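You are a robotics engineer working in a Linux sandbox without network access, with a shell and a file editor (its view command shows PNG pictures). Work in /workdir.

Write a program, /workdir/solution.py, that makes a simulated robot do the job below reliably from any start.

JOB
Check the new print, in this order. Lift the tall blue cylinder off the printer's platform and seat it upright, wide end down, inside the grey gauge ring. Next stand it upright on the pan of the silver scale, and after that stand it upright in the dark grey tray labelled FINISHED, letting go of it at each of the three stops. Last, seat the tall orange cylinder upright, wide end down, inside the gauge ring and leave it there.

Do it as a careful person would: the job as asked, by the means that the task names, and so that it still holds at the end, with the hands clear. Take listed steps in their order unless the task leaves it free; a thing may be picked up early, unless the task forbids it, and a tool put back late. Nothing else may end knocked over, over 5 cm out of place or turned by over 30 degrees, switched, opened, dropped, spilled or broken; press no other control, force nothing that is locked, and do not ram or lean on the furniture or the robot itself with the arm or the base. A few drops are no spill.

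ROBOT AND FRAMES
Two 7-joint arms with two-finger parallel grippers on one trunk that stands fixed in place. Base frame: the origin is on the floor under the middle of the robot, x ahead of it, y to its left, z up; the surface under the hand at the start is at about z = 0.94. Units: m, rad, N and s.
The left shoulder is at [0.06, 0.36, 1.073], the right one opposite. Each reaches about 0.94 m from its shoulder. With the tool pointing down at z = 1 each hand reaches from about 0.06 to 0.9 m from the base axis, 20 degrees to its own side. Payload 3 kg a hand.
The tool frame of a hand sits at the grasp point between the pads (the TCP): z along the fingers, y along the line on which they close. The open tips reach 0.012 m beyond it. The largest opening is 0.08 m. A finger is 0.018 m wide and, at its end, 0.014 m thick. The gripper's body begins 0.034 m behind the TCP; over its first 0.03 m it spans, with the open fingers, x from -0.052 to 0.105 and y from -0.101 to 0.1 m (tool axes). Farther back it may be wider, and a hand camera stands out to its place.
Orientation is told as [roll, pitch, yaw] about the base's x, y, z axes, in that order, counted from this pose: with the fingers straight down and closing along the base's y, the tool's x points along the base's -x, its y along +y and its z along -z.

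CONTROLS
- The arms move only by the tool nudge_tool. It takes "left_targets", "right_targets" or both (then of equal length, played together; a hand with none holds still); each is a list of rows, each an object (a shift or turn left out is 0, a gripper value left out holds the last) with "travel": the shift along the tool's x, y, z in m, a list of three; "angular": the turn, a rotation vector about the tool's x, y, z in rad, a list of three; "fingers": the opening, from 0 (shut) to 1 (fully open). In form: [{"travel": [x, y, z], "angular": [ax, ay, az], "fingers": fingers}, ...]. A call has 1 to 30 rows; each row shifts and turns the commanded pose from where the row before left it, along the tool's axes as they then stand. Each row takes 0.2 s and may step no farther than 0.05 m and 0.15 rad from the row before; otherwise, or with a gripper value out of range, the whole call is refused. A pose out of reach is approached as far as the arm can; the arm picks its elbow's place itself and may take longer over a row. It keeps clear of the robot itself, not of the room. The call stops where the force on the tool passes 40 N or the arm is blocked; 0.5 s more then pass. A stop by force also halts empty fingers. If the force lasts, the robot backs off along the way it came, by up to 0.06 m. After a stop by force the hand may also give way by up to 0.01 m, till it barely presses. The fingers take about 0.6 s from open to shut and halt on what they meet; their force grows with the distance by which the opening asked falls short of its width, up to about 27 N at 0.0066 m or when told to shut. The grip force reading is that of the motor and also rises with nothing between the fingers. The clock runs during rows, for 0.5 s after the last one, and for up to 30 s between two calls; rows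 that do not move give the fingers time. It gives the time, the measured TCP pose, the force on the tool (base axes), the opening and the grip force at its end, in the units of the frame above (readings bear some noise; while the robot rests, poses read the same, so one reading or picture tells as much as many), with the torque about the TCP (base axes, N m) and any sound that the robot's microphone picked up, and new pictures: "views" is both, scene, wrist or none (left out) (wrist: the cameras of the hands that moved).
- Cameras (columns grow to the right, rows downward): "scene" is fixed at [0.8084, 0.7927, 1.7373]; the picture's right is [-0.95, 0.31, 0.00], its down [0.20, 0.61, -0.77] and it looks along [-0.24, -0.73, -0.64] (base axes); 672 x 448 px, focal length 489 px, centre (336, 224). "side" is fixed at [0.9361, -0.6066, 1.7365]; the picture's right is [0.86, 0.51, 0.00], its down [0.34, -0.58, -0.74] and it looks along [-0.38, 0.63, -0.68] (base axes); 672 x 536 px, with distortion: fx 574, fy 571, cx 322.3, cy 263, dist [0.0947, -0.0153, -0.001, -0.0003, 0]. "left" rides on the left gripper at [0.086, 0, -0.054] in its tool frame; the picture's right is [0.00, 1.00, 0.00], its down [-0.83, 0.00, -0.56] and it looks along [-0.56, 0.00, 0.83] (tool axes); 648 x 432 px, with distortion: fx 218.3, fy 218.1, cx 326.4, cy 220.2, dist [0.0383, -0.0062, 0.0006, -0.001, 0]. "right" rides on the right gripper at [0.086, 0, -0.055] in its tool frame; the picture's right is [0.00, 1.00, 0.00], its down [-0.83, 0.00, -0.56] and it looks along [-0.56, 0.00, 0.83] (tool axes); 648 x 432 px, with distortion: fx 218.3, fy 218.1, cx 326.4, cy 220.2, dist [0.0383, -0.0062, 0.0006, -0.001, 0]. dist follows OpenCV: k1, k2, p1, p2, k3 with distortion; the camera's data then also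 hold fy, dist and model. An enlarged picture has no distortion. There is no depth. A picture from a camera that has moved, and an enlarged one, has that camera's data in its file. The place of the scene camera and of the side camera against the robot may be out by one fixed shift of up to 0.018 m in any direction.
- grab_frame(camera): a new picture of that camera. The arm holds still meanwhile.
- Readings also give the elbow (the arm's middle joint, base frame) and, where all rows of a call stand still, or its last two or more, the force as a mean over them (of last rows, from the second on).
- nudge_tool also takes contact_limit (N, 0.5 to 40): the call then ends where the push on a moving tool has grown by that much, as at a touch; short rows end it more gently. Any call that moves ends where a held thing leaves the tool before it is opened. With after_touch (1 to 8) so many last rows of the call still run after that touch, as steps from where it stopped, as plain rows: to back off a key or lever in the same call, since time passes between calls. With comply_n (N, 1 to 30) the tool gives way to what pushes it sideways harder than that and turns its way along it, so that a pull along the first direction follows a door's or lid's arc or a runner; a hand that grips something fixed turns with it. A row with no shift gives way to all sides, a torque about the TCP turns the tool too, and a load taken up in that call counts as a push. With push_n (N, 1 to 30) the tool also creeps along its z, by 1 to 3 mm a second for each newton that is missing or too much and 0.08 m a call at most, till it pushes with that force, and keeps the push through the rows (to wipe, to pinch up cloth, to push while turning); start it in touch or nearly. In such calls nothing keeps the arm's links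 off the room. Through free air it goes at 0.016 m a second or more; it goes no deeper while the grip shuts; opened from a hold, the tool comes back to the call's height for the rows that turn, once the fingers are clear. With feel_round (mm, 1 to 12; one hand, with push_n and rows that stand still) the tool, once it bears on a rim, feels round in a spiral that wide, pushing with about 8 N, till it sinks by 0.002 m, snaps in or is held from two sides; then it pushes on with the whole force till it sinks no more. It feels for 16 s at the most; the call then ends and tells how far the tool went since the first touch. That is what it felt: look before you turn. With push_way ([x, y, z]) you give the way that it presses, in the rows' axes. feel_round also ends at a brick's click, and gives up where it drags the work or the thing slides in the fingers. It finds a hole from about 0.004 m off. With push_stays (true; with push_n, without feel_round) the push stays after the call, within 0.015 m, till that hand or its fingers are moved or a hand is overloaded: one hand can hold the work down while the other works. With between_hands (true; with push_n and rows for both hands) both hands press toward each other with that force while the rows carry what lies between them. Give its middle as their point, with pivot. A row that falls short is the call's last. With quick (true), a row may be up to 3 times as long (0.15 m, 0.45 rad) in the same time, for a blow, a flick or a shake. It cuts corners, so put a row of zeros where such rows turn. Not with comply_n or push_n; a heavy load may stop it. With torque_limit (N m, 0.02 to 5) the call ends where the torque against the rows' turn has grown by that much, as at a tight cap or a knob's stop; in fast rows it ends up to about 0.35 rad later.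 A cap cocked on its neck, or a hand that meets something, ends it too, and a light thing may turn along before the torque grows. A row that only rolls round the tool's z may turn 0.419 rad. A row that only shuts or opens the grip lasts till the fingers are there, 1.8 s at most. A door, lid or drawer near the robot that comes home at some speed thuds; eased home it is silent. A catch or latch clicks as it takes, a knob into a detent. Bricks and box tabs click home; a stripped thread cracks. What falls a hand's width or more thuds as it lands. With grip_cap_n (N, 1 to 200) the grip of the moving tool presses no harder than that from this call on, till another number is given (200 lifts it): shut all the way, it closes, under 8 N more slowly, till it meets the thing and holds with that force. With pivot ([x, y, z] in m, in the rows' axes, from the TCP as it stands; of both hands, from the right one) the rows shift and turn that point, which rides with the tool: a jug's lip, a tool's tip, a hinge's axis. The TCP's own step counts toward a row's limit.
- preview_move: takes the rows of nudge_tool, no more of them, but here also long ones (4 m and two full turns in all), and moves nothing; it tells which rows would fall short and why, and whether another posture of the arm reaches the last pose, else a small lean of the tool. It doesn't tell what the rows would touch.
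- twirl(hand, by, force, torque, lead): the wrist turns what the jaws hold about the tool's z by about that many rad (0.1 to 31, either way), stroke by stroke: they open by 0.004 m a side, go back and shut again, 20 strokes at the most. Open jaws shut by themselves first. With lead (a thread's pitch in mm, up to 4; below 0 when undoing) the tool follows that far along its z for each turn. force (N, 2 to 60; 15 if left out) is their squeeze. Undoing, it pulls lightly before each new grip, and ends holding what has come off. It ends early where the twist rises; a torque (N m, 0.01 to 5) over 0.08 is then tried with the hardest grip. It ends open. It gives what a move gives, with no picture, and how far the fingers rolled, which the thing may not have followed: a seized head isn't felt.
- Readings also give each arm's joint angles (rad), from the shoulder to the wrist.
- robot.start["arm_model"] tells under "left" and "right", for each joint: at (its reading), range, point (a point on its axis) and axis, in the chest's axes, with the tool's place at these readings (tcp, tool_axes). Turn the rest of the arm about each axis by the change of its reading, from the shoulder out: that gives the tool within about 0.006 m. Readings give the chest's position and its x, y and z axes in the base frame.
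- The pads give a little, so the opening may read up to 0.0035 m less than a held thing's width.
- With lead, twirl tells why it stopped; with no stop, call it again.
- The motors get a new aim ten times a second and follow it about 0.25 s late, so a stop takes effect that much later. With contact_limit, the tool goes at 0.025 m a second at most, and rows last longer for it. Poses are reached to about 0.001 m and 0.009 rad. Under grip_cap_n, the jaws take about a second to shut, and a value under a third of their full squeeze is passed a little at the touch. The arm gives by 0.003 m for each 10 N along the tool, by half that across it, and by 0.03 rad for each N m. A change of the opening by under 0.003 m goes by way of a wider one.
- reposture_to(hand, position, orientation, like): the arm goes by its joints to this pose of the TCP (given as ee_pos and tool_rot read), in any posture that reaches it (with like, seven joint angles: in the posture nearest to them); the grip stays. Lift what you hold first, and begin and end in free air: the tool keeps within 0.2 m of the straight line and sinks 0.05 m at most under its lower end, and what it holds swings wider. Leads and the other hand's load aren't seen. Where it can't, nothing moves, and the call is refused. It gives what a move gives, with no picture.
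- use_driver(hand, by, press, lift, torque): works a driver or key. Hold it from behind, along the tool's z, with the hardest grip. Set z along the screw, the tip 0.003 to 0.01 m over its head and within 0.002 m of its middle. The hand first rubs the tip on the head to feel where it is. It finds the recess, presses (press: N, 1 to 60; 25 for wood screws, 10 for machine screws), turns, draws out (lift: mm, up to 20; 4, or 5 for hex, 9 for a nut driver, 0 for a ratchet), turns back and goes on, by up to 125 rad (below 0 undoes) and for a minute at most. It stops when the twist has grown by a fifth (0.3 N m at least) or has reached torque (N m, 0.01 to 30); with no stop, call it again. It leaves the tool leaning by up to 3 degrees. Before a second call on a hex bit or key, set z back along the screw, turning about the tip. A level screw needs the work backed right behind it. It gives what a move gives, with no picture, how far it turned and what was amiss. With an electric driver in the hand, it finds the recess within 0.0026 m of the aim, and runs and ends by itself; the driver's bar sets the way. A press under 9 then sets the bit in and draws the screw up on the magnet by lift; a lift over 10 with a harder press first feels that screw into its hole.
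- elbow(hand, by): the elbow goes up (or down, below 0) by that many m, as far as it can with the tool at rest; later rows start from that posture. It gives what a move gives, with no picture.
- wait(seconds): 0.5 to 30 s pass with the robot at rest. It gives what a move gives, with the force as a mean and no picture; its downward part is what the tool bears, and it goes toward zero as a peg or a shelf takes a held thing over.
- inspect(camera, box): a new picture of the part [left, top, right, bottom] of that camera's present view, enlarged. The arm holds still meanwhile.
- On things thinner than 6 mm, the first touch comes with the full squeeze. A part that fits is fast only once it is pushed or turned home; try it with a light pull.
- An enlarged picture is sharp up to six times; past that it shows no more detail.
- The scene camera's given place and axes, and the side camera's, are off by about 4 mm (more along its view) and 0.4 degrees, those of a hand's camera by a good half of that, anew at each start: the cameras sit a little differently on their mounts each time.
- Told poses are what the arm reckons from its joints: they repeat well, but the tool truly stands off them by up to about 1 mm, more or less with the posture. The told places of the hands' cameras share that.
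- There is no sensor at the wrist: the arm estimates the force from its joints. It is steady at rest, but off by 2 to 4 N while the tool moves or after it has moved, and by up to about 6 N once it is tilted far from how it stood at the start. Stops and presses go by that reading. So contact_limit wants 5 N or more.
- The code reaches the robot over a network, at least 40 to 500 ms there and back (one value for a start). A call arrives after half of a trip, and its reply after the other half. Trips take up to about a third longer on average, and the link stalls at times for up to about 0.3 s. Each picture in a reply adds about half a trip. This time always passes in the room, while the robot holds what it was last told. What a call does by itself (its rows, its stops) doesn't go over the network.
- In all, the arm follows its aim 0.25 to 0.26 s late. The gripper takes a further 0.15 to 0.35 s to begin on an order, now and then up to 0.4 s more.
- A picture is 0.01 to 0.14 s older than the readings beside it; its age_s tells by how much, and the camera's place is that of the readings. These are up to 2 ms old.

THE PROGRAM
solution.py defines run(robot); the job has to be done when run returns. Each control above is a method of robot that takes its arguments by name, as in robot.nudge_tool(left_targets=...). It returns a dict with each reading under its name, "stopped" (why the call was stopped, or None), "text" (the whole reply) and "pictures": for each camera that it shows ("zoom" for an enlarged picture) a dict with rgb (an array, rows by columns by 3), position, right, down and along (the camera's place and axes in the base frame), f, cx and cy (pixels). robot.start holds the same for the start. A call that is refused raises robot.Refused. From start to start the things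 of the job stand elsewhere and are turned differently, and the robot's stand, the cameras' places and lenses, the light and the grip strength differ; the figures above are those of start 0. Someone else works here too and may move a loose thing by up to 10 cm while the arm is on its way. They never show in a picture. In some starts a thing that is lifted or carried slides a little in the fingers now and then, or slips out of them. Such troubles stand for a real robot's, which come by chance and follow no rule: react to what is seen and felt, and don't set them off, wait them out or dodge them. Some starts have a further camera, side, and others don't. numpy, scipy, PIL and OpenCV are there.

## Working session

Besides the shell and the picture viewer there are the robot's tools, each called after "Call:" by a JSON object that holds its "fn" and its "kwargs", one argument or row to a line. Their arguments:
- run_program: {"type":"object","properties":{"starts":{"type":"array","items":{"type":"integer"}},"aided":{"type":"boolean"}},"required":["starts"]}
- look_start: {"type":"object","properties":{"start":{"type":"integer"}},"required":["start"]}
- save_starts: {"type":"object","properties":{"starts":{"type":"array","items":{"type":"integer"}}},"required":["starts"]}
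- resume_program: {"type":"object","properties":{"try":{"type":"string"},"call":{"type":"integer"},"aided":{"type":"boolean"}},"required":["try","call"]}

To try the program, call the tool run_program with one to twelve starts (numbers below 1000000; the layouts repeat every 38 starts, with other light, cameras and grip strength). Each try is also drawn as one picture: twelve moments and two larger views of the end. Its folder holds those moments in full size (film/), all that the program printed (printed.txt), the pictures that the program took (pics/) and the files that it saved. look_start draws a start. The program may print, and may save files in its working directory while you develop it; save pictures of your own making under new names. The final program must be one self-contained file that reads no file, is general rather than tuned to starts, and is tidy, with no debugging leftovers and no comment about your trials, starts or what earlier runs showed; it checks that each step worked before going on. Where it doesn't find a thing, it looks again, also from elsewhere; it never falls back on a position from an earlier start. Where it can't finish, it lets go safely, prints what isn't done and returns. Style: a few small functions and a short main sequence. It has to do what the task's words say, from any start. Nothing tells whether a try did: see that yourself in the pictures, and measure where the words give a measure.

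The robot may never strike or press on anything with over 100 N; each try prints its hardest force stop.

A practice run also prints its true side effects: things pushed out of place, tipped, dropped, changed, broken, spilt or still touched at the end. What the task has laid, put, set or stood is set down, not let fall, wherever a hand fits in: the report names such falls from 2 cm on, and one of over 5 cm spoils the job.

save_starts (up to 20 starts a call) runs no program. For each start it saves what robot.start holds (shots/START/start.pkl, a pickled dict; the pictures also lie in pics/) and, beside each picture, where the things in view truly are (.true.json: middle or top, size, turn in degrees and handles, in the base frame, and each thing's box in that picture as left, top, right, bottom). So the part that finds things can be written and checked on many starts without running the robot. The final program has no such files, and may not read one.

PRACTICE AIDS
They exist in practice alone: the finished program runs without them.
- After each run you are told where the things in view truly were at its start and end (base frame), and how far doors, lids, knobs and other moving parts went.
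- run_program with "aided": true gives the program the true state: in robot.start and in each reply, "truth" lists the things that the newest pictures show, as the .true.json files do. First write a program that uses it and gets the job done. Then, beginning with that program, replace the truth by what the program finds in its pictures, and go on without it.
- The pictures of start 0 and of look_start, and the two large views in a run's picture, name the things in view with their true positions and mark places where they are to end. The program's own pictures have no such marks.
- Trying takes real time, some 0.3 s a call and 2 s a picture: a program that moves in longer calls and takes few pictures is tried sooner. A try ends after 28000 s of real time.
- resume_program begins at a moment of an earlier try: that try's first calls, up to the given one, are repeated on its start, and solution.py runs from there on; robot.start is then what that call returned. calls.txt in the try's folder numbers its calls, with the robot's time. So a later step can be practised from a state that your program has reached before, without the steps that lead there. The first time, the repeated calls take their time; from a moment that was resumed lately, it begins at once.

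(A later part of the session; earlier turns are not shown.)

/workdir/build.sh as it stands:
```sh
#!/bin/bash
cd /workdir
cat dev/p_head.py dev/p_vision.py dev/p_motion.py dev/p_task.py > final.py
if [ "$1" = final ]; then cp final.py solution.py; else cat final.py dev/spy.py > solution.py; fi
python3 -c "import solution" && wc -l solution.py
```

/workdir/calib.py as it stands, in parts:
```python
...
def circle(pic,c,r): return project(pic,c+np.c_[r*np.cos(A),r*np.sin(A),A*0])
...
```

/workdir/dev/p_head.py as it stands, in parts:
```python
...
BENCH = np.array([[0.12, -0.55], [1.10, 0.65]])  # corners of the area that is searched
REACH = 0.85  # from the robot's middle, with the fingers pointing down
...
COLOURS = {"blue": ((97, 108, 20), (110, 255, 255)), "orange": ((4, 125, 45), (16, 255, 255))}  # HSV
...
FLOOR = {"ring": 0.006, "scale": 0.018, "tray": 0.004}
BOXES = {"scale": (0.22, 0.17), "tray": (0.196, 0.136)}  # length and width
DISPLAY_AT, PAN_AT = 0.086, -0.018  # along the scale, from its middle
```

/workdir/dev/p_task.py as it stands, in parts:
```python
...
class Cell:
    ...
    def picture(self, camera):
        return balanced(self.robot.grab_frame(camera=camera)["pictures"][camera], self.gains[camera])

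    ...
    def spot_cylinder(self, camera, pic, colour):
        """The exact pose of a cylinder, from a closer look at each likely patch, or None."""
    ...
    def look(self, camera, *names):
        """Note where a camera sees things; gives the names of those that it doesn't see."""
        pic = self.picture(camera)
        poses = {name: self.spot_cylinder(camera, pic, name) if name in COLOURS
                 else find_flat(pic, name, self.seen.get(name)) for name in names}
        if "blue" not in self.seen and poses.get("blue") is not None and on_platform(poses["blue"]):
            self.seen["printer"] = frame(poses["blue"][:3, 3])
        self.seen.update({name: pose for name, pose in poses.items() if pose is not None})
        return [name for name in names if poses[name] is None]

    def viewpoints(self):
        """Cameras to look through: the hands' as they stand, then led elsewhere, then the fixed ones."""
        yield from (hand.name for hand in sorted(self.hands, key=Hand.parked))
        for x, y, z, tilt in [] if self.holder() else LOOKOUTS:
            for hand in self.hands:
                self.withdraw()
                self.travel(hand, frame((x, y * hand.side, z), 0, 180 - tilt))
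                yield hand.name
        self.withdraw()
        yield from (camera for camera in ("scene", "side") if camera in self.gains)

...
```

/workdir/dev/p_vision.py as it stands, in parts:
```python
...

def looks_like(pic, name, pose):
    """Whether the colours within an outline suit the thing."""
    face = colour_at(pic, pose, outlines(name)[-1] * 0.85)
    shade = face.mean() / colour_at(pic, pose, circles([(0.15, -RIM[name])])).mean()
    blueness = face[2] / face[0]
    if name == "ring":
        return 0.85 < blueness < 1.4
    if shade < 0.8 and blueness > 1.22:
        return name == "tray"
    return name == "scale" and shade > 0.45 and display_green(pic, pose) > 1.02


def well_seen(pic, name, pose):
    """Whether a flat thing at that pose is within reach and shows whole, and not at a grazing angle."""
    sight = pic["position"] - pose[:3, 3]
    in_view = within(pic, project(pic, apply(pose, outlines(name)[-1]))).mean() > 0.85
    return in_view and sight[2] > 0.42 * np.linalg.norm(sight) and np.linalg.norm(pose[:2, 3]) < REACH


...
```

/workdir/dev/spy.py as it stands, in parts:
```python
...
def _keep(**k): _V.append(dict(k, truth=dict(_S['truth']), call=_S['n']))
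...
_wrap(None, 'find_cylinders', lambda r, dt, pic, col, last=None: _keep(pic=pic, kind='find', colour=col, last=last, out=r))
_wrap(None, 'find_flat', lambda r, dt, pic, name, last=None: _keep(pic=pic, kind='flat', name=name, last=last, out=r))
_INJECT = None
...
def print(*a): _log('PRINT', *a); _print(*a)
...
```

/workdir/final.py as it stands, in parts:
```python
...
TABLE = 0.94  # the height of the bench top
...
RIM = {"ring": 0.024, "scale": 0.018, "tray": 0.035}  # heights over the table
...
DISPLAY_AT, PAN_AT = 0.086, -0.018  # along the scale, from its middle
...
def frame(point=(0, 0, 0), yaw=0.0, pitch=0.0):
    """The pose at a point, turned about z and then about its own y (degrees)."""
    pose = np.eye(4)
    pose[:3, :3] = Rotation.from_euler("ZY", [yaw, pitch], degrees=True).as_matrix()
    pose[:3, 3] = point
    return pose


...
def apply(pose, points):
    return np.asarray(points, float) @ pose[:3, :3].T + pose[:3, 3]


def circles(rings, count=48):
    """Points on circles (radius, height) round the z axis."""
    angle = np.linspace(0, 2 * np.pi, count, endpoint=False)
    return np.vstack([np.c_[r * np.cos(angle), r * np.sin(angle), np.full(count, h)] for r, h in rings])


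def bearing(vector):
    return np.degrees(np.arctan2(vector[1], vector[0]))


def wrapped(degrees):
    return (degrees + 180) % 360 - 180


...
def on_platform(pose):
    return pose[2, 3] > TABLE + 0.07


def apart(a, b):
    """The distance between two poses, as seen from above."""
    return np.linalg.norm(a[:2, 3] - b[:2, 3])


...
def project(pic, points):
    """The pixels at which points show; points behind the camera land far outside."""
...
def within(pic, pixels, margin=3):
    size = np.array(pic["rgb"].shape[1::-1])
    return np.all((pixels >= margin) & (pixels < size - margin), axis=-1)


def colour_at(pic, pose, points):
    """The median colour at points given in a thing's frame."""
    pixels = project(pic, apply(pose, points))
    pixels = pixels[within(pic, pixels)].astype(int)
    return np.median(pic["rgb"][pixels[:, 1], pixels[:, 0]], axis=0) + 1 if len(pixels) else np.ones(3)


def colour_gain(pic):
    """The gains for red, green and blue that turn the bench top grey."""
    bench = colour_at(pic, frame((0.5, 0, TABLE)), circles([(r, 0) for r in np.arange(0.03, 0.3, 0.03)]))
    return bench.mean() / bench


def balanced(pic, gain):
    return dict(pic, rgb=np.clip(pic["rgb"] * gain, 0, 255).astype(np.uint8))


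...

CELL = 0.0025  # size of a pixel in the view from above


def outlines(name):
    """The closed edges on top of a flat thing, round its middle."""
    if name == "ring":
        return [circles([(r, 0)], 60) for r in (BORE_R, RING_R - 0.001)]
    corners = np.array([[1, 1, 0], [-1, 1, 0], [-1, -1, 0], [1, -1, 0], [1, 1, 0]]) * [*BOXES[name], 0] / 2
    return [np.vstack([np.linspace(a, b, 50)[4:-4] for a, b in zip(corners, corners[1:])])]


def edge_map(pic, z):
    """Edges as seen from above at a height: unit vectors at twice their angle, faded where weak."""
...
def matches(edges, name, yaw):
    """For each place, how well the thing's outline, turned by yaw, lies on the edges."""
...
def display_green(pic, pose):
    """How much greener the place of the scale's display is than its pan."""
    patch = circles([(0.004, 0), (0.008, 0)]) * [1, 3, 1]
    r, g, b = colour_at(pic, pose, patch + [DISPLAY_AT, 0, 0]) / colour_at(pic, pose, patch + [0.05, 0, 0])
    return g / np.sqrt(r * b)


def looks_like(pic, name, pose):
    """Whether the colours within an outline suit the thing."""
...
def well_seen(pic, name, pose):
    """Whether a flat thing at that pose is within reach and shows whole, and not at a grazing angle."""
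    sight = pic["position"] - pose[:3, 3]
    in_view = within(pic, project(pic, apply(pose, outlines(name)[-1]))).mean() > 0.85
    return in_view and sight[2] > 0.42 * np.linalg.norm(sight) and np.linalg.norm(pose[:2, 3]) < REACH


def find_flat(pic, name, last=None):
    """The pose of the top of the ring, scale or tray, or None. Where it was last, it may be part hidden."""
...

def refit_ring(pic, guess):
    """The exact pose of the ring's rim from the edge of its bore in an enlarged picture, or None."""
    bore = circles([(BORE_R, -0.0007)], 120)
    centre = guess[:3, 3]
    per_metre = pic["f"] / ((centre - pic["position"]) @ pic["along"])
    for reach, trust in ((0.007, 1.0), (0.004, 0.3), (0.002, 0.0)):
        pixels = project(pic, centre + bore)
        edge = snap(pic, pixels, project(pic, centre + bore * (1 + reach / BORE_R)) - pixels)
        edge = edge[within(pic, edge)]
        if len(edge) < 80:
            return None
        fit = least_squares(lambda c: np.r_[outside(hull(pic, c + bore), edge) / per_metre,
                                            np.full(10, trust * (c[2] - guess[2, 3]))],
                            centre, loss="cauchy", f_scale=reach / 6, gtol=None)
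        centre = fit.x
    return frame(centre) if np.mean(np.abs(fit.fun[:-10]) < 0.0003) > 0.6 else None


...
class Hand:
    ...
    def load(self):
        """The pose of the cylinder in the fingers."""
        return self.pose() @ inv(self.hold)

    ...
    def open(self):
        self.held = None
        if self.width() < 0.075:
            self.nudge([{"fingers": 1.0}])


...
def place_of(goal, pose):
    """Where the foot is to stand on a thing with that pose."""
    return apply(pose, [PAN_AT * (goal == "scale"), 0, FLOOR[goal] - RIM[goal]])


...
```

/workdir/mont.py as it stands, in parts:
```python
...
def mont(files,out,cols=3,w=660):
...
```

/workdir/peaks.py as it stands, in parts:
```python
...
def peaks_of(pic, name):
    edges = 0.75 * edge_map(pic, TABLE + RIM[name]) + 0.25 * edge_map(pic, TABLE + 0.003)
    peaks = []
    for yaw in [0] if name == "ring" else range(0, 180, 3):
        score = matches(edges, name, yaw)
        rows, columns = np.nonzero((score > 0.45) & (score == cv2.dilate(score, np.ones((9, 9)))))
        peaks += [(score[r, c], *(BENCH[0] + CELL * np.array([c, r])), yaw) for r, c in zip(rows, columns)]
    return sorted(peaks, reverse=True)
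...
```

```bash
cd /workdir && cat > t4.py <<'E'
import pickle, sys, numpy as np, cv2, mont
from final import *
from peaks import peaks_of
fs=[]
for a in sys.argv[1:]:
    n,cam=a.split(':')
    st = pickle.load(open(f'shots/{n}/start.pkl', 'rb')); pic=st['pictures'][cam]; pic=balanced(pic,colour_gain(pic)); img=pic['rgb'].copy()
    p=find_flat(pic,'scale'); got=[]
    for score,x,y,yaw in peaks_of(pic,'scale'):
        if any(np.hypot(x-a_,y-b)<.03 for a_,b in got): continue
        got.append((x,y)); pose=max([frame((x,y,TABLE+.018),yaw+t) for t in (0,180)],key=lambda p:display_green(pic,p))
        face = colour_at(pic, pose, outlines('scale')[-1] * 0.85); shade = face.mean() / colour_at(pic, pose, circles([(0.15, -.018)])).mean()
        print(a,f'{score:.2f} {x:.3f} {y:.3f} {yaw} green {display_green(pic,pose):.3f} shade {shade:.2f} blue {face[2]/face[0]:.2f} seen {well_seen(pic,"scale",pose)}')
        if len(got)>2: break
    if p is not None:
        for q in project(pic,apply(p,outlines('scale')[0])).astype(int): cv2.circle(img,tuple(map(int,q)),1,(255,0,0),-1)
    fs.append(f'/tmp/{n}{cam}.png'); cv2.imwrite(fs[-1],img[...,::-1])
mont.mont(fs,'mine/m1.png',3,560)
E
python3 t4.py 1179:left 1647:scene 1179:right 1296:right 1647:right 1725:right
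```

```text
1179:left 0.64 0.510 0.120 0 green 1.005 shade 0.36 blue 1.35 seen True
1179:left 0.61 0.430 -0.198 0 green 0.998 shade 1.02 blue 1.08 seen False
1179:left 0.60 0.990 -0.042 177 green 1.034 shade 0.22 blue 0.67 seen False
1647:scene 0.75 0.575 0.272 111 green 1.035 shade 0.29 blue 1.40 seen True
1647:scene 0.66 0.492 -0.123 0 green 1.025 shade 0.79 blue 0.96 seen True
1647:scene 0.55 0.925 -0.310 90 green 1.169 shade 1.40 blue 0.58 seen False
1179:right 0.58 0.953 -0.215 177 green 1.038 shade 1.81 blue 0.48 seen False
1179:right 0.51 0.930 -0.188 90 green 1.038 shade 0.88 blue 0.37 seen False
1179:right 0.46 0.993 -0.385 6 green 1.002 shade 0.22 blue 0.82 seen False
1296:right 0.64 0.635 0.142 18 green 0.999 shade 0.29 blue 1.61 seen False
1296:right 0.51 0.492 -0.203 0 green 1.062 shade 0.92 blue 1.04 seen False
1296:right 0.50 0.645 0.112 18 green 1.005 shade 0.52 blue 1.40 seen True
1647:right 0.80 0.562 0.260 111 green 1.015 shade 0.32 blue 1.40 seen True
1647:right 0.57 0.830 -0.503 0 green 1.027 shade 0.51 blue 0.97 seen False
1647:right 0.55 0.487 -0.155 0 green 1.053 shade 0.80 blue 1.06 seen False
1725:right 0.64 0.490 -0.148 0 green 1.048 shade 0.87 blue 1.07 seen False
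1725:right 0.61 0.573 0.240 42 green 1.014 shade 0.32 blue 1.38 seen False
1725:right 0.58 0.825 -0.500 0 green 1.006 shade 0.91 blue 1.01 seen False
```

View /workdir/mine/m1.png

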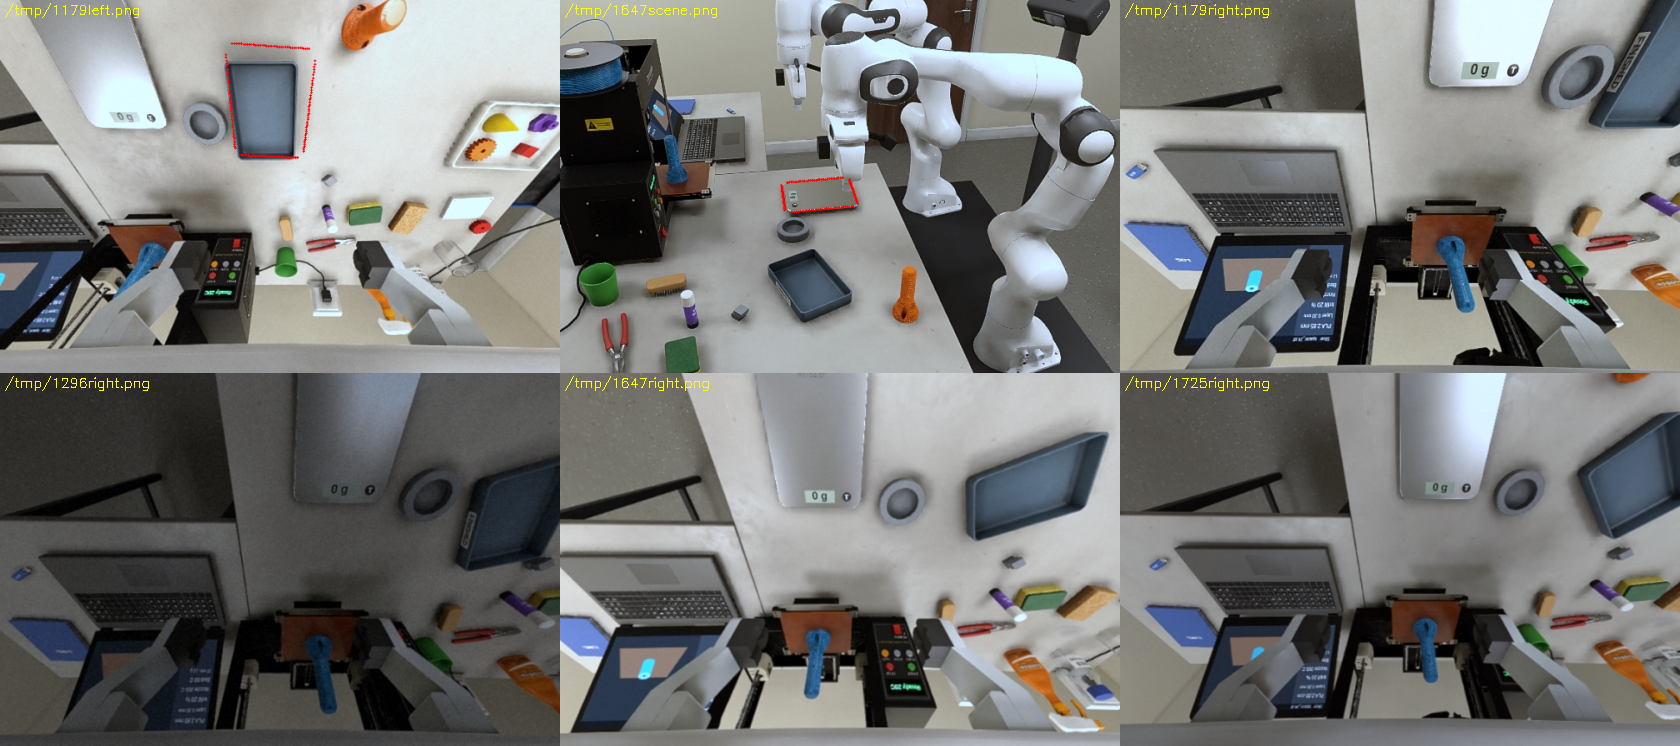

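```bash
cd /workdir; cat > cands.py <<'E'
import pickle, json, sys, glob, os, numpy as np, cv2
from multiprocessing import Pool
from final import *
from peaks import peaks_of
cv2.setNumThreads(1)
KEY = {'gauge ring': 'ring', 'bench scale pan': 'scale', 'finished tray': 'tray'}
def cands(pic, T, tag):
    out = []
    for name in RIM:
        if name not in T: continue
        got = []
        for score, x, y, yaw in peaks_of(pic, name):
            if score < .52: break
            if any(np.hypot(x - a, y - b) < .008 and abs(yaw - c) < 7 for a, b, c in got): continue
            got.append((x, y, yaw))
            both = [frame((x, y, TABLE + RIM[name]), yaw + turn) for turn in (0, 180)]
            pose = max(both, key=lambda p: display_green(pic, p))
            if well_seen(pic, name, pose):
                out.append((name, score, pose, min(np.linalg.norm((place_of(name, p) - T[name])[:2]) for p in both)))
    return dict(tag=tag, pic=pic, T=T, c=out)
def shot(n):
    if os.path.exists(f'/tmp/cands/s{n}.pkl'): return
    st = pickle.load(open(f'shots/{n}/start.pkl', 'rb')); T = {}
    for f in glob.glob(f'shots/{n}/pics/*.true.json'):
        J = json.load(open(f)); J = J if isinstance(J, list) else next(v for v in J.values() if isinstance(v, list))
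        for t in J:
            if 'top' in t and t['name'] in KEY: T[KEY[t['name']]] = np.array(t['top'])
    pickle.dump([cands(balanced(p, colour_gain(p)), T, f'{n}:{c}') for c, p in st['pictures'].items()], open(f'/tmp/cands/s{n}.pkl', 'wb'))
def runf(f):
    o = f'/tmp/cands/r{f[5:-9]}.pkl'
    if os.path.exists(o): return
    V = pickle.load(open(f, 'rb')); T = {}; R = []; done = set()
    for v in V:
        for n in RIM:
            if n in v['truth']: T.setdefault(n, np.array(v['truth'][n]['top']))
    for v in V:
        if v['kind'] == 'flat':
            k = tuple(v['pic']['position'].round(2))
            if k not in done: done.add(k); R.append(cands(v['pic'], T, f"{f[5:-9]}:{v['call']}"))
    pickle.dump(R, open(o, 'wb'))
def job(a): (runf if a.startswith('runs') else shot)(a)
if __name__ == '__main__':
    os.makedirs('/tmp/cands', exist_ok=True)
    J = os.listdir('shots') + [f for f in sorted(glob.glob('runs/*/fits.pkl')) if f[5:8] in ('014', '015', '020', '024', '032', '033', '034')]
    with Pool(2) as p: p.map(job, J, 1)
    print('done')
E
python3 cands.py; ls /tmp/cands | wc -l
```

```text
Still running in the background as job /tmp/bash_jobs.1000/900a893d4d64 (pid 7110).
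```

```bash
cd /workdir && cat > feats.py <<'E'
import pickle, glob, numpy as np
from final import *
rows=[]
for f in sorted(glob.glob('/tmp/cands/*.pkl')):
    for e in pickle.load(open(f,'rb')):
        pic=e['pic']
        for name,score,pose,d in e['c']:
            o=outlines(name)[-1]
            bench=colour_at(pic,pose,circles([(0.15,-RIM[name])]))
            def ft(pts):
                face=colour_at(pic,pose,pts); return face.mean()/bench.mean(), face[2]/face[0]
            rows.append(dict(tag=e['tag'],name=name,score=score,d=d,old=bool(looks_like(pic,name,pose)),edge=ft(o*.85),inner=ft(np.vstack([o*k for k in (.2,.4,.6)])),allf=ft(np.vstack([o*k for k in (.25,.55,.85)])),green=display_green(pic,pose),xy=pose[:2,3].round(2),
                 dtray=np.linalg.norm(pose[:2,3]-e['T'].get('tray',np.zeros(3))[:2])))
pickle.dump(rows,open('/tmp/feats.pkl','wb')); print(len(rows))
E
python3 feats.py; python3 - <<'E'
import pickle, numpy as np
np.set_printoptions(precision=2,suppress=True,linewidth=180)
R=pickle.load(open('/tmp/feats.pkl','rb')); P=[0,1,5,50,95,99,100]
for name in ('scale','tray','ring'):
    T=[r for r in R if r['name']==name and r['d']<.02]; F=[r for r in R if r['name']==name and r['d']>.09]
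    print(name,len(T),len(F))
    for k in ('edge','inner','allf'):
        print('  true',k,'shade',np.percentile([r[k][0] for r in T],P),'blue',np.percentile([r[k][1] for r in T],P))
    if name=='scale':
        print('  true green',np.percentile([r['green'] for r in T],P).round(3).tolist())
        G=[r for r in F if r['dtray']<.09]
        for k in ('edge','inner','allf'): print('  on tray',len(G),k,'shade',np.percentile([r[k][0] for r in G],P),'blue',np.percentile([r[k][1] for r in G],P))
    for r in sorted([r for r in F if r['old']],key=lambda r:-r['score'])[:16]:
        print('   F',r['tag'],f"{r['score']:.2f}",r['xy'],f"d {r['d']:.2f} dtray {r['dtray']:.2f} green {r['green']:.3f}",'edge',np.array(r['edge']),'inner',np.array(r['inner']))
E
```

```text
6585
scale 861 1991
  true edge shade [0.59 0.62 0.67 0.97 1.33 1.43 1.49] blue [0.7  0.9  0.94 1.09 1.16 1.22 1.38]
  true inner shade [0.54 0.61 0.66 0.97 1.42 1.53 1.61] blue [0.21 0.89 0.94 1.09 1.32 1.8  3.15]
  true allf shade [0.57 0.62 0.67 0.97 1.41 1.49 1.57] blue [0.25 0.89 0.94 1.08 1.24 1.32 2.84]
  true green [0.877, 0.976, 0.997, 1.05, 1.086, 1.097, 1.128]
  on tray 1959 edge shade [0.23 0.25 0.28 0.36 0.57 0.7  1.09] blue [0.76 0.99 1.19 1.4  1.59 1.81 2.72]
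  on tray 1959 inner shade [0.24 0.4  0.44 0.57 0.65 0.83 2.33] blue [0.98 1.31 1.35 1.46 2.19 2.7  2.94]
  on tray 1959 allf shade [0.26 0.39 0.42 0.55 0.63 0.76 2.13] blue [1.04 1.28 1.32 1.43 2.06 2.4  2.67]
   F 11:side 0.63 [0.61 0.18] d 0.37 dtray 0.03 green 1.030 edge [0.62 1.08] inner [0.51 1.49]
   F 032_start20:111 0.62 [0.54 0.2 ] d 0.39 dtray 0.02 green 1.040 edge [0.57 1.17] inner [0.57 1.36]
   F 20:scene 0.62 [0.54 0.17] d 0.37 dtray 0.04 green 1.031 edge [0.48 1.15] inner [0.6  1.51]
   F 1179:left 0.61 [0.5  0.12] d 0.33 dtray 0.02 green 1.042 edge [0.64 1.02] inner [0.65 1.34]
   F 1413:left 0.61 [0.63 0.22] d 0.48 dtray 0.00 green 1.030 edge [0.46 1.16] inner [0.63 1.34]
   F 1530:side 0.60 [0.47 0.18] d 0.39 dtray 0.04 green 1.353 edge [0.49 1.14] inner [0.59 1.36]
   F 1530:side 0.57 [0.48 0.19] d 0.39 dtray 0.05 green 1.336 edge [0.46 1.18] inner [0.6  1.37]
   F 1491:side 0.57 [ 0.79 -0.21] d 0.38 dtray 0.53 green 1.060 edge [7.23 0.84] inner [5.08 0.55]
   F 015_start14:82 0.56 [0.49 0.23] d 0.43 dtray 0.04 green 1.030 edge [0.81 1.45] inner [0.92 1.28]
   F 1530:side 0.56 [0.54 0.15] d 0.34 dtray 0.03 green 1.028 edge [0.83 1.03] inner [0.57 1.45]
   F 1257:left 0.56 [0.56 0.16] d 0.38 dtray 0.02 green 1.037 edge [0.61 1.09] inner [0.64 1.37]
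   F 1530:scene 0.55 [ 0.84 -0.03] d 0.40 dtray 0.37 green 1.141 edge [13.5   0.82] inner [18.37  0.93]
   F 7:scene 0.54 [0.66 0.22] d 0.49 dtray 0.03 green 1.020 edge [0.47 1.17] inner [0.68 1.42]
   F 034_start174:77 0.53 [0.59 0.19] d 0.43 dtray 0.03 green 1.128 edge [1.09 1.73] inner [1.66 1.4 ]
   F 1530:side 0.52 [0.48 0.17] d 0.37 dtray 0.04 green 1.306 edge [0.47 1.1 ] inner [0.58 1.36]
   F 23:side 0.52 [ 0.69 -0.36] d 0.28 dtray 0.61 green 1.026 edge [1.33 1.04] inner [1.91 1.09]
tray 1290 300
  true edge shade [0.23 0.28 0.31 0.39 0.51 0.58 0.92] blue [1.2  1.26 1.32 1.45 1.67 1.86 2.54]
  true inner shade [0.24 0.4  0.44 0.58 0.66 0.84 1.5 ] blue [0.98 1.31 1.34 1.45 2.59 2.95 3.36]
  true allf shade [0.25 0.38 0.42 0.56 0.64 0.78 1.27] blue [1.   1.3  1.34 1.45 2.3  2.54 2.68]
ring 556 32
  true edge shade [0.32 0.34 0.4  0.85 1.01 1.58 2.76] blue [0.72 0.99 1.02 1.13 1.19 1.21 1.28]
  true inner shade [0.25 0.31 0.36 0.54 0.75 0.9  1.67] blue [0.12 0.15 1.06 1.14 3.43 3.89 4.17]
  true allf shade [0.42 0.45 0.5  0.65 0.79 1.09 1.76] blue [0.16 0.19 1.09 1.14 3.14 3.5  3.63]
   F 1491:side 0.69 [0.76 0.27] d 0.37 dtray 0.21 green 1.005 edge [1.32 0.89] inner [1.66 0.95]
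   F 18:left 0.65 [0.38 0.12] d 0.32 dtray 0.23 green 1.005 edge [0.92 1.  ] inner [0.77 0.33]
   F 0:left 0.63 [0.42 0.26] d 0.35 dtray 0.20 green 1.010 edge [0.96 0.99] inner [0.79 0.42]
   F 1140:left 0.63 [0.42 0.25] d 0.35 dtray 0.20 green 1.011 edge [1. 1.] inner [0.86 0.46]
   F 9:left 0.62 [0.38 0.2 ] d 0.28 dtray 0.18 green 1.018 edge [0.91 0.99] inner [0.72 0.28]
   F 12:left 0.61 [0.38 0.14] d 0.30 dtray 0.27 green 1.016 edge [0.87 0.99] inner [0.73 0.32]
   F 6:side 0.56 [0.3  0.03] d 0.29 dtray 0.23 green 1.003 edge [0.93 0.91] inner [0.58 0.11]
   F 7:left 0.56 [0.42 0.24] d 0.38 dtray 0.21 green 1.004 edge [0.97 0.96] inner [0.68 0.26]
   F 1686:side 0.56 [0.28 0.09] d 0.28 dtray 0.23 green 1.030 edge [0.95 0.9 ] inner [0.52 0.17]
   F 1413:left 0.55 [0.42 0.24] d 0.38 dtray 0.21 green 1.002 edge [0.99 1.02] inner [0.75 0.41]
   F 11:left 0.55 [0.36 0.09] d 0.30 dtray 0.27 green 1.009 edge [0.87 0.94] inner [0.62 0.2 ]
   F 032_start17:116 0.54 [0.31 0.25] d 0.36 dtray 0.23 green 1.005 edge [0.79 0.95] inner [0.49 0.15]
   F 1881:left 0.54 [0.39 0.21] d 0.34 dtray 0.27 green 1.003 edge [0.97 1.02] inner [0.76 0.43]
   F 020_start17:5 0.54 [0.31 0.26] d 0.36 dtray 0.23 green 1.010 edge [0.79 0.95] inner [0.49 0.15]
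   F 17:side 0.54 [0.33 0.26] d 0.36 dtray 0.22 green 1.092 edge [0.8  0.89] inner [0.5  0.14]
   F 024_start27:6 0.54 [0.39 0.23] d 0.37 dtray 0.22 green 1.007 edge [0.83 0.93] inner [0.52 0.14]
```

```bash
cd /workdir && python3 - <<'E'
p='dev/p_vision.py'; s=open(p).read()
old=s[s.index('def looks_like('):s.index('def well_seen(')]
new='''def looks_like(pic, name, pose):
    """Whether the colours within an outline suit the thing."""
    face = colour_at(pic, pose, np.vstack([outlines(name)[-1] * share for share in (0.25, 0.55, 0.85)]))
    shade = face.mean() / colour_at(pic, pose, circles([(0.15, -RIM[name])])).mean()
    blueness = face[2] / face[0]
    if name == "ring":
        return shade < 1.1 and 0.9 < blueness < 1.4
    if name == "tray":
        return shade < 0.8 and blueness > 1.25
    return 0.45 < shade < 2 and 0.8 < blueness < 1.25 and display_green(pic, pose) > 1.02


'''
open(p,'w').write(s.replace(old,new))
E
./build.sh; cp /tmp/feats.pkl /tmp/feats_old.pkl; python3 feats.py; python3 - <<'E'
import pickle, numpy as np, collections
np.set_printoptions(precision=2,suppress=True,linewidth=180)
for f in ('/tmp/feats_old.pkl','/tmp/feats.pkl'):
  R=pickle.load(open(f,'rb')); print(f)
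  for name in ('scale','tray','ring'):
    thr=.68 if name=='tray' else .6
    P=collections.defaultdict(list)
    for r in R:
        if r['name']==name: P[r['tag']].append(r)
    res=collections.Counter()
    for k,v in P.items():
        ok=[r for r in v if r['old'] and r['score']>thr]
        has=any(r['d']<.02 and r['score']>thr for r in v)
        b=max(ok,key=lambda r:r['score'],default=None)
        res['none(had)' if b is None and has else 'none' if b is None else 'right' if b['d']<.035 else 'WRONG']+=1
        if b is not None and b['d']>=.035: print('     wrong',name,k,f"{b['score']:.2f} d {b['d']:.3f}")
    print('  ',name,dict(res))
    F=[r for r in R if r['name']==name and r['d']>.09 and r['old']]
    for r in sorted(F,key=lambda r:-r['score'])[:5]: print('      F',r['tag'],f"{r['score']:.2f}",r['xy'],f"d {r['d']:.2f} dtray {r['dtray']:.2f} green {r['green']:.3f}",np.array(r['allf']))
E
```

```text
1044 solution.py
6585
/tmp/feats_old.pkl
     wrong scale 032_start20:111 0.62 d 0.391
     wrong scale 1179:left 0.61 d 0.328
   scale {'right': 262, 'none(had)': 44, 'none': 168, 'WRONG': 2}
      F 11:side 0.63 [0.61 0.18] d 0.37 dtray 0.03 green 1.030 [0.51 1.49]
      F 032_start20:111 0.62 [0.54 0.2 ] d 0.39 dtray 0.02 green 1.040 [0.57 1.34]
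      F 20:scene 0.62 [0.54 0.17] d 0.37 dtray 0.04 green 1.031 [0.59 1.44]
      F 1179:left 0.61 [0.5  0.12] d 0.33 dtray 0.02 green 1.042 [0.65 1.33]
      F 1413:left 0.61 [0.63 0.22] d 0.48 dtray 0.00 green 1.030 [0.6  1.31]
   tray {'none': 110, 'right': 358}
   ring {'right': 442, 'none': 57}
      F 1491:side 0.69 [0.76 0.27] d 0.37 dtray 0.21 green 1.005 [1.64 0.95]
      F 18:left 0.65 [0.38 0.12] d 0.32 dtray 0.23 green 1.005 [0.77 0.44]
      F 0:left 0.63 [0.42 0.26] d 0.35 dtray 0.20 green 1.010 [0.9  0.73]
      F 1140:left 0.63 [0.42 0.25] d 0.35 dtray 0.20 green 1.011 [0.88 0.65]
      F 9:left 0.62 [0.38 0.2 ] d 0.28 dtray 0.18 green 1.018 [0.73 0.34]
/tmp/feats.pkl
     wrong scale 032_start20:355 0.80 d 0.396
     wrong scale 10:side 0.61 d 0.392
   scale {'right': 248, 'none(had)': 56, 'none': 170, 'WRONG': 2}
      F 032_start20:355 0.80 [0.55 0.2 ] d 0.40 dtray 0.01 green 1.028 [0.49 1.23]
      F 10:side 0.61 [ 0.84 -0.04] d 0.39 dtray 0.38 green 1.075 [1.59 0.8 ]
      F 1530:side 0.60 [0.47 0.18] d 0.39 dtray 0.04 green 1.353 [0.56 1.2 ]
      F 033_start23:86 0.58 [0.49 0.21] d 0.46 dtray 0.02 green 1.022 [0.47 1.22]
      F 1530:side 0.57 [0.48 0.19] d 0.39 dtray 0.05 green 1.336 [0.56 1.22]
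   tray {'none': 110, 'right': 356, 'none(had)': 2}
   ring {'right': 425, 'none': 57, 'none(had)': 17}
```

```bash
cd /workdir && python3 - <<'E'
import pickle, numpy as np, collections
np.set_printoptions(precision=2,suppress=True,linewidth=180)
R=pickle.load(open('/tmp/feats.pkl','rb')); P=[0,1,5,50,95,99,100]
for name in ('scale','tray','ring'):
    T=[r for r in R if r['name']==name and r['d']<.02 and '_' not in r['tag']]
    print(name,len(T),'empty: shade',np.percentile([r['allf'][0] for r in T],P),'blue',np.percentile([r['allf'][1] for r in T],P))
    if name=='scale':
        for cam in ('right','left','scene','side'): 
            g=[r['green'] for r in T if r['tag'].endswith(cam)]
            if g: print('  green',cam,len(g),np.percentile(g,P).round(3).tolist())
F=[r for r in R if r['name']=='scale' and r['d']>.09 and r['dtray']>.08]
print(len(F))
for r in sorted(F,key=lambda r:-r['score'])[:14]: print('      F',r['tag'],f"{r['score']:.2f}",r['xy'],f"d {r['d']:.2f} dtray {r['dtray']:.2f} green {r['green']:.3f}",np.array(r['allf']))
print('max dtray of on-tray cands', sorted(round(float(r['dtray']),3) for r in R if r['name']=='scale' and r['dtray']<.15 and r['score']>.58)[-8:])
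E
```

```text
scale 414 empty: shade [0.59 0.61 0.65 0.93 1.46 1.51 1.57] blue [0.89 0.89 0.91 1.06 1.18 1.23 1.24]
  green right 92 [1.004, 1.006, 1.016, 1.059, 1.081, 1.089, 1.095]
  green left 76 [0.988, 0.989, 0.997, 1.005, 1.048, 1.054, 1.064]
  green scene 118 [0.982, 0.991, 0.996, 1.047, 1.085, 1.099, 1.105]
  green side 128 [0.99, 0.991, 0.996, 1.043, 1.087, 1.094, 1.097]
tray 640 empty: shade [0.41 0.46 0.5  0.58 0.63 0.66 0.88] blue [1.25 1.31 1.34 1.43 1.52 1.57 1.6 ]
ring 212 empty: shade [0.42 0.44 0.49 0.64 0.74 0.8  1.76] blue [1.07 1.08 1.1  1.13 1.17 1.18 1.18]
32
      F 10:side 0.63 [ 0.84 -0.04] d 0.39 dtray 0.39 green 1.055 [1.93 0.71]
      F 20:side 0.63 [ 0.53 -0.44] d 0.25 dtray 0.65 green 0.995 [0.6  0.93]
      F 10:side 0.61 [ 0.84 -0.04] d 0.39 dtray 0.38 green 1.075 [1.59 0.8 ]
      F 1608:side 0.59 [ 0.57 -0.44] d 0.24 dtray 0.69 green 1.001 [0.61 0.94]
      F 20:side 0.58 [ 0.53 -0.44] d 0.24 dtray 0.65 green 1.003 [0.59 0.94]
      F 2:right 0.58 [ 0.52 -0.44] d 0.29 dtray 0.62 green 1.002 [0.52 0.92]
      F 1491:side 0.57 [ 0.79 -0.21] d 0.38 dtray 0.53 green 1.060 [5.03 0.6 ]
      F 23:side 0.57 [ 0.68 -0.34] d 0.27 dtray 0.60 green 1.000 [1.87 1.1 ]
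      F 19:side 0.57 [ 0.58 -0.45] d 0.26 dtray 0.59 green 1.006 [0.63 0.94]
      F 1569:scene 0.57 [ 0.6  -0.47] d 0.27 dtray 0.62 green 1.015 [1.13 1.11]
      F 5:scene 0.56 [ 0.8  -0.07] d 0.39 dtray 0.36 green 0.999 [0.87 0.91]
      F 020_start15:47 0.56 [ 0.52 -0.44] d 0.29 dtray 0.68 green 0.991 [0.41 0.9 ]
      F 020_start15:32 0.56 [ 0.51 -0.44] d 0.29 dtray 0.68 green 0.998 [0.76 0.93]
      F 1530:scene 0.55 [ 0.84 -0.03] d 0.40 dtray 0.37 green 1.141 [18.21  0.93]
max dtray of on-tray cands [0.051, 0.051, 0.053, 0.053, 0.053, 0.053, 0.054, 0.054]
```

```bash
cd /workdir && cat > t5.py <<'E'
import pickle, glob, numpy as np
from final import *
def g2(pic, pose, offs):
    patch = circles([(0.004, 0), (0.008, 0)]) * [1, 3, 1]; out=[]
    for o in offs:
        r, g, b = colour_at(pic, pose, patch + [DISPLAY_AT+o, 0, 0]) / colour_at(pic, pose, patch + [0.05+o, 0, 0]); out.append(g / np.sqrt(r * b))
    return max(out)
A=[];B=[]
for f in sorted(glob.glob('/tmp/cands/*.pkl')):
    for e in pickle.load(open(f,'rb')):
        C=[c for c in e['c'] if c[0]=='scale']
        T=[c for c in C if c[3]<.03 and c[1]>.6]
        def row(c):
            both=[c[2],c[2]@frame(yaw=180)]
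            return [c[1]]+[max(g2(e['pic'],p,o) for p in both) for o in ((0,),(-.008,0,.008))]
        if T: A.append((e['tag'],row(T[0])))
        B+=[(e['tag'],row(c)) for c in C if c[3]>.09 and np.linalg.norm(c[2][:2,3]-e['T'].get('tray',np.zeros(3))[:2])>.08]
a=np.array([r for _,r in A]); print(len(a))
for k in (1,2): print(np.percentile(a[:,k],[0,1,5,10,25,50]).round(3), [(t,(a[:,k]>t).mean().round(2)) for t in (1.02,1.025,1.03)])
print([(t,np.round(r,3).tolist()) for t,r in A if r[2]<1.02][:30])
print([(t,np.round(r,3).tolist()) for t,r in B if r[0]>.55])
E
python3 t5.py
```

```text
304
[0.877 0.97  0.997 1.002 1.038 1.059] [(1.02, np.float64(0.83)), (1.025, np.float64(0.82)), (1.03, np.float64(0.8))]
[0.979 0.994 1.002 1.007 1.045 1.062] [(1.02, np.float64(0.86)), (1.025, np.float64(0.85)), (1.03, np.float64(0.83))]
[('015_start10:3', [0.813, 1.01, 1.01]), ('015_start12:57', [0.725, 1.005, 1.005]), ('020_start15:36', [0.822, 0.958, 0.992]), ('020_start18:92', [0.765, 1.008, 1.008]), ('032_start15:268', [0.786, 1.001, 1.019]), ('032_start20:92', [0.746, 0.994, 0.999]), ('032_start20:121', [0.764, 0.998, 1.002]), ('032_start20:186', [0.74, 0.992, 0.996]), ('032_start20:215', [0.786, 1.0, 1.005]), ('032_start20:233', [0.728, 0.969, 0.994]), ('032_start20:263', [0.764, 0.998, 1.001]), ('032_start20:427', [0.756, 0.943, 0.979]), ('033_start2:213', [0.742, 0.998, 1.007]), ('033_start23:78', [0.605, 1.002, 1.002]), ('034_start441:62', [0.711, 1.02, 1.02]), ('034_start45:60', [0.716, 1.01, 1.01]), ('0:side', [0.792, 0.996, 1.003]), ('1:left', [0.792, 1.013, 1.016]), ('1:side', [0.836, 0.997, 0.998]), ('10:left', [0.817, 1.016, 1.017]), ('10:side', [0.847, 0.999, 1.003]), ('11:left', [0.811, 0.998, 1.004]), ('12:left', [0.772, 1.006, 1.006]), ('1218:left', [0.793, 0.997,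 1.005]), ('1296:left', [0.834, 1.002, 1.002]), ('13:left', [0.828, 0.996, 1.014]), ('1335:left', [0.821, 1.005, 1.011]), ('1374:left', [0.844, 1.003, 1.004]), ('1413:side', [0.82, 0.996, 0.998]), ('1452:scene', [0.809, 1.007, 1.007])]
[('020_start15:32', [0.558, 0.998, 1.022]), ('020_start15:47', [0.561, 0.991, 0.999]), ('10:side', [0.629, 1.055, 1.104]), ('10:side', [0.608, 1.075, 1.075]), ('1491:side', [0.571, 1.06, 1.134]), ('1530:scene', [0.553, 1.141, 1.183]), ('1569:scene', [0.565, 1.015, 1.021]), ('1608:side', [0.593, 1.001, 1.008]), ('19:side', [0.569, 1.006, 1.006]), ('2:right', [0.58, 1.002, 1.013]), ('20:side', [0.626, 0.995, 1.0]), ('20:side', [0.583, 1.003, 1.003]), ('23:side', [0.571, 1.0, 1.022]), ('5:scene', [0.564, 0.999, 1.15])]
```

```bash
cd /workdir && python3 - <<'E'
def sub(p, *pairs):
    s=open(p).read()
    for a,b in pairs:
        assert s.count(a)==1,(p,a,s.count(a))
        s=s.replace(a,b)
    open(p,'w').write(s)
p='dev/p_vision.py'; s=open(p).read()
old=s[s.index('def looks_like('):s.index('def refit_ring(')]
new='''def looks_like(pic, name, pose):
    """Whether the colours within an outline suit the thing."""
    face = colour_at(pic, pose, np.vstack([outlines(name)[-1] * share for share in (0.25, 0.55, 0.85)]))
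    shade = face.mean() / colour_at(pic, pose, circles([(0.15, -RIM[name])])).mean()
    (darkest, lightest), (reddest, bluest) = FACES[name]
    return darkest < shade < lightest and reddest < face[2] / face[0] < bluest


def well_seen(pic, name, pose):
    """Whether a flat thing at that pose is within reach and shows whole, and not at a grazing angle."""
    sight = pic["position"] - pose[:3, 3]
    in_view = within(pic, project(pic, apply(pose, outlines(name)[-1]))).mean() > 0.85
    return in_view and sight[2] > 0.42 * np.linalg.norm(sight) and np.linalg.norm(pose[:2, 3]) < REACH


def candidates(pic, name):
    """Scores and poses of the places where a flat thing's outline lies on edges, the best first."""
    edges = 0.75 * edge_map(pic, TABLE + RIM[name]) + 0.25 * edge_map(pic, TABLE + 0.003)
    peaks = []
    for yaw in [0] if name == "ring" else range(0, 180, 3):
        score = matches(edges, name, yaw)
        rows, columns = np.nonzero((score > 0.45) & (score == cv2.dilate(score, np.ones((9, 9)))))
        peaks += [(score[r, c], *(BENCH[0] + CELL * np.array([c, r])), yaw) for r, c in zip(rows, columns)]
    return [(score, frame((x, y, TABLE + RIM[name]), yaw)) for score, x, y, yaw in sorted(peaks, reverse=True)]


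def find_flat(pic, name, seen):
    """The pose of the top of the ring, scale or tray, or None. Where it was seen last, it may be part hidden."""
    for score, pose in candidates(pic, name):
        if name != "tray" and "tray" in seen and apart(pose, seen["tray"]) < 0.08:
            continue
        both = [pose, pose @ frame(yaw=180)]
        moved = apart(pose, seen[name]) if name in seen else np.nan
        if moved < 0.02:
            return max(both, key=lambda p: p[:, 0] @ seen[name][:, 0])
        pose = max(both, key=lambda p: display_green(pic, p))
        needed = {"ring": 0.6, "tray": 0.68, "scale": 0.6 if display_green(pic, pose) > 1.02 else 0.74}[name]
        if score > needed + 0.08 * (moved > 0.15) and well_seen(pic, name, pose) and looks_like(pic, name, pose):
            return pose
        if moved < 0.15:  # it fits best beside its last place, so a weaker match there would mislead
            break
    return None


'''
open(p,'w').write(s.replace(old,new))
sub(p,('''in the view from above

''','''in the view from above

# Ranges for a thing's brightness against the bench, and for its blue against its red.
FACES = {"ring": ((0.3, 1.0), (0.95, 1.4)), "scale": ((0.45, 1.7), (0.85, 1.26)), "tray": ((0.2, 0.8), (1.25, 3.0))}

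'''))
sub('dev/p_head.py',('BOXES = {"scale": (0.22, 0.17), "tray": (0.196, 0.136)}','BOXES = {"tray": (0.196, 0.136), "scale": (0.22, 0.17)}'))
p='dev/p_task.py'; s=open(p).read()
old=s[s.index('        pic = self.picture(camera)\n        poses = '):s.index('    def viewpoints(')]
new='''        pic, missing = self.picture(camera), []
        for name in names:
            pose = self.spot_cylinder(camera, pic, name) if name in COLOURS else find_flat(pic, name, self.seen)
            if pose is None:
                missing.append(name)
                continue
            if name == "blue" and name not in self.seen and on_platform(pose):
                self.seen["printer"] = frame(pose[:3, 3])
            self.seen[name] = pose
        return missing

'''
open(p,'w').write(s.replace(old,new))
sub('dev/spy.py',("lambda r, dt, pic, name, last=None: _keep(pic=pic, kind='flat', name=name, last=last, out=r)","lambda r, dt, pic, name, seen: _keep(pic=pic, kind='flat', name=name, last=seen.get(name), seen=dict(seen), out=r)"))
E
./build.sh; awk 'length>120{print FNR": "length}' final.py
cat > t6.py <<'E'
import pickle, glob, collections, numpy as np
import final as S
from final import *
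res=collections.Counter()
for f in sorted(glob.glob('/tmp/cands/*.pkl')):
    for e in pickle.load(open(f,'rb')):
        S.candidates=lambda pic,name: [(c[1],c[2]) for c in e['c'] if c[0]==name]
        seen={}
        for name in ('tray','scale','ring'):
            if name not in e['T']: continue
            p=find_flat(e['pic'],name,seen); kind='run' if '_' in e['tag'] else e['tag'].split(':')[1]
            if p is None: res[name,kind,'none(had)' if any(c[0]==name and c[3]<.02 and c[1]>.68 for c in e['c']) else 'none']+=1; continue
            seen[name]=p; d=min(np.linalg.norm((place_of(name,q)-e['T'][name])[:2]) for q in (p,p@frame(yaw=180)))
            flip=name=='scale' and abs(wrapped(bearing(p[:,0])))>90
            res[name,kind,'WRONG' if d>.035 else 'flipped' if flip else 'right']+=1
            if d>.035: print('WRONG',name,e['tag'],p[:2,3],round(d,3),list(seen))
for name in RIM:
    for kind in ('right','left','scene','side','run'): print(name,kind,{k[2]:v for k,v in sorted(res.items()) if k[:2]==(name,kind)})
E
python3 t6.py
```

```text
1053 solution.py
ring right {'none': 1, 'right': 47}
ring left {'right': 48}
ring scene {'none': 1, 'right': 47}
ring side {'right': 48}
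ring run {'none': 141, 'none(had)': 7, 'right': 232}
scale right {'none': 16, 'right': 32}
scale left {'flipped': 11, 'none': 27, 'none(had)': 2, 'right': 8}
scale scene {'flipped': 2, 'none': 1, 'none(had)': 2, 'right': 43}
scale side {'flipped': 5, 'none': 2, 'right': 41}
scale run {'flipped': 7, 'none': 223, 'none(had)': 14, 'right': 136}
tray right {'none': 18, 'right': 30}
tray left {'right': 48}
tray scene {'none': 2, 'right': 46}
tray side {'none': 2, 'right': 46}
tray run {'none': 192, 'none(had)': 2, 'right': 186}
```

```bash
cd /workdir && cat > t7.py <<'E'
import pickle, sys, numpy as np, cv2, mont
from final import *
fs=[]
for a in sys.argv[1:]:
    n=a.split(':')[0]
    e=next(e for e in pickle.load(open(f"/tmp/cands/{'r' if '_' in n else 's'}{n}.pkl",'rb')) if e['tag']==a)
    c=next(c for c in e['c'] if c[0]=='scale' and c[3]<.03); pose=c[2] if abs(wrapped(bearing(c[2][:,0])))<90 else c[2]@frame(yaw=180)
    x,y=np.meshgrid(np.arange(-.125,.125,.0006),np.arange(-.1,.1,.0006))
    px=project(e['pic'],apply(pose,np.dstack([x,y,0*x]).reshape(-1,3))).reshape(*x.shape,2).astype(np.float32)
    im=cv2.remap(e['pic']['rgb'],px,None,cv2.INTER_LINEAR)
    for o in (DISPLAY_AT,.05): cv2.ellipse(im,(int((o+.125)/.0006),int(.1/.0006)),(13,40),0,0,360,(255,0,0))
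    print(a,round(display_green(e['pic'],pose),3),round(display_green(e['pic'],pose@frame(yaw=180)),3))
    fs.append(f"/tmp/{a.replace(':','_')}.png"); cv2.imwrite(fs[-1],im[::-1,:,::-1])
mont.mont(fs,'mine/m1.png',4,380)
E
python3 t7.py 1374:left 1218:left 1296:left 11:left 015_start10:3 1452:scene 1413:side 1140:right
```

```text
1374:left 1.003 1.0
1218:left 0.965 0.997
1296:left 1.002 0.971
11:left 0.953 0.998
015_start10:3 0.954 1.01
1452:scene 1.007 1.0
1413:side 0.987 0.996
1140:right 1.052 0.998
```

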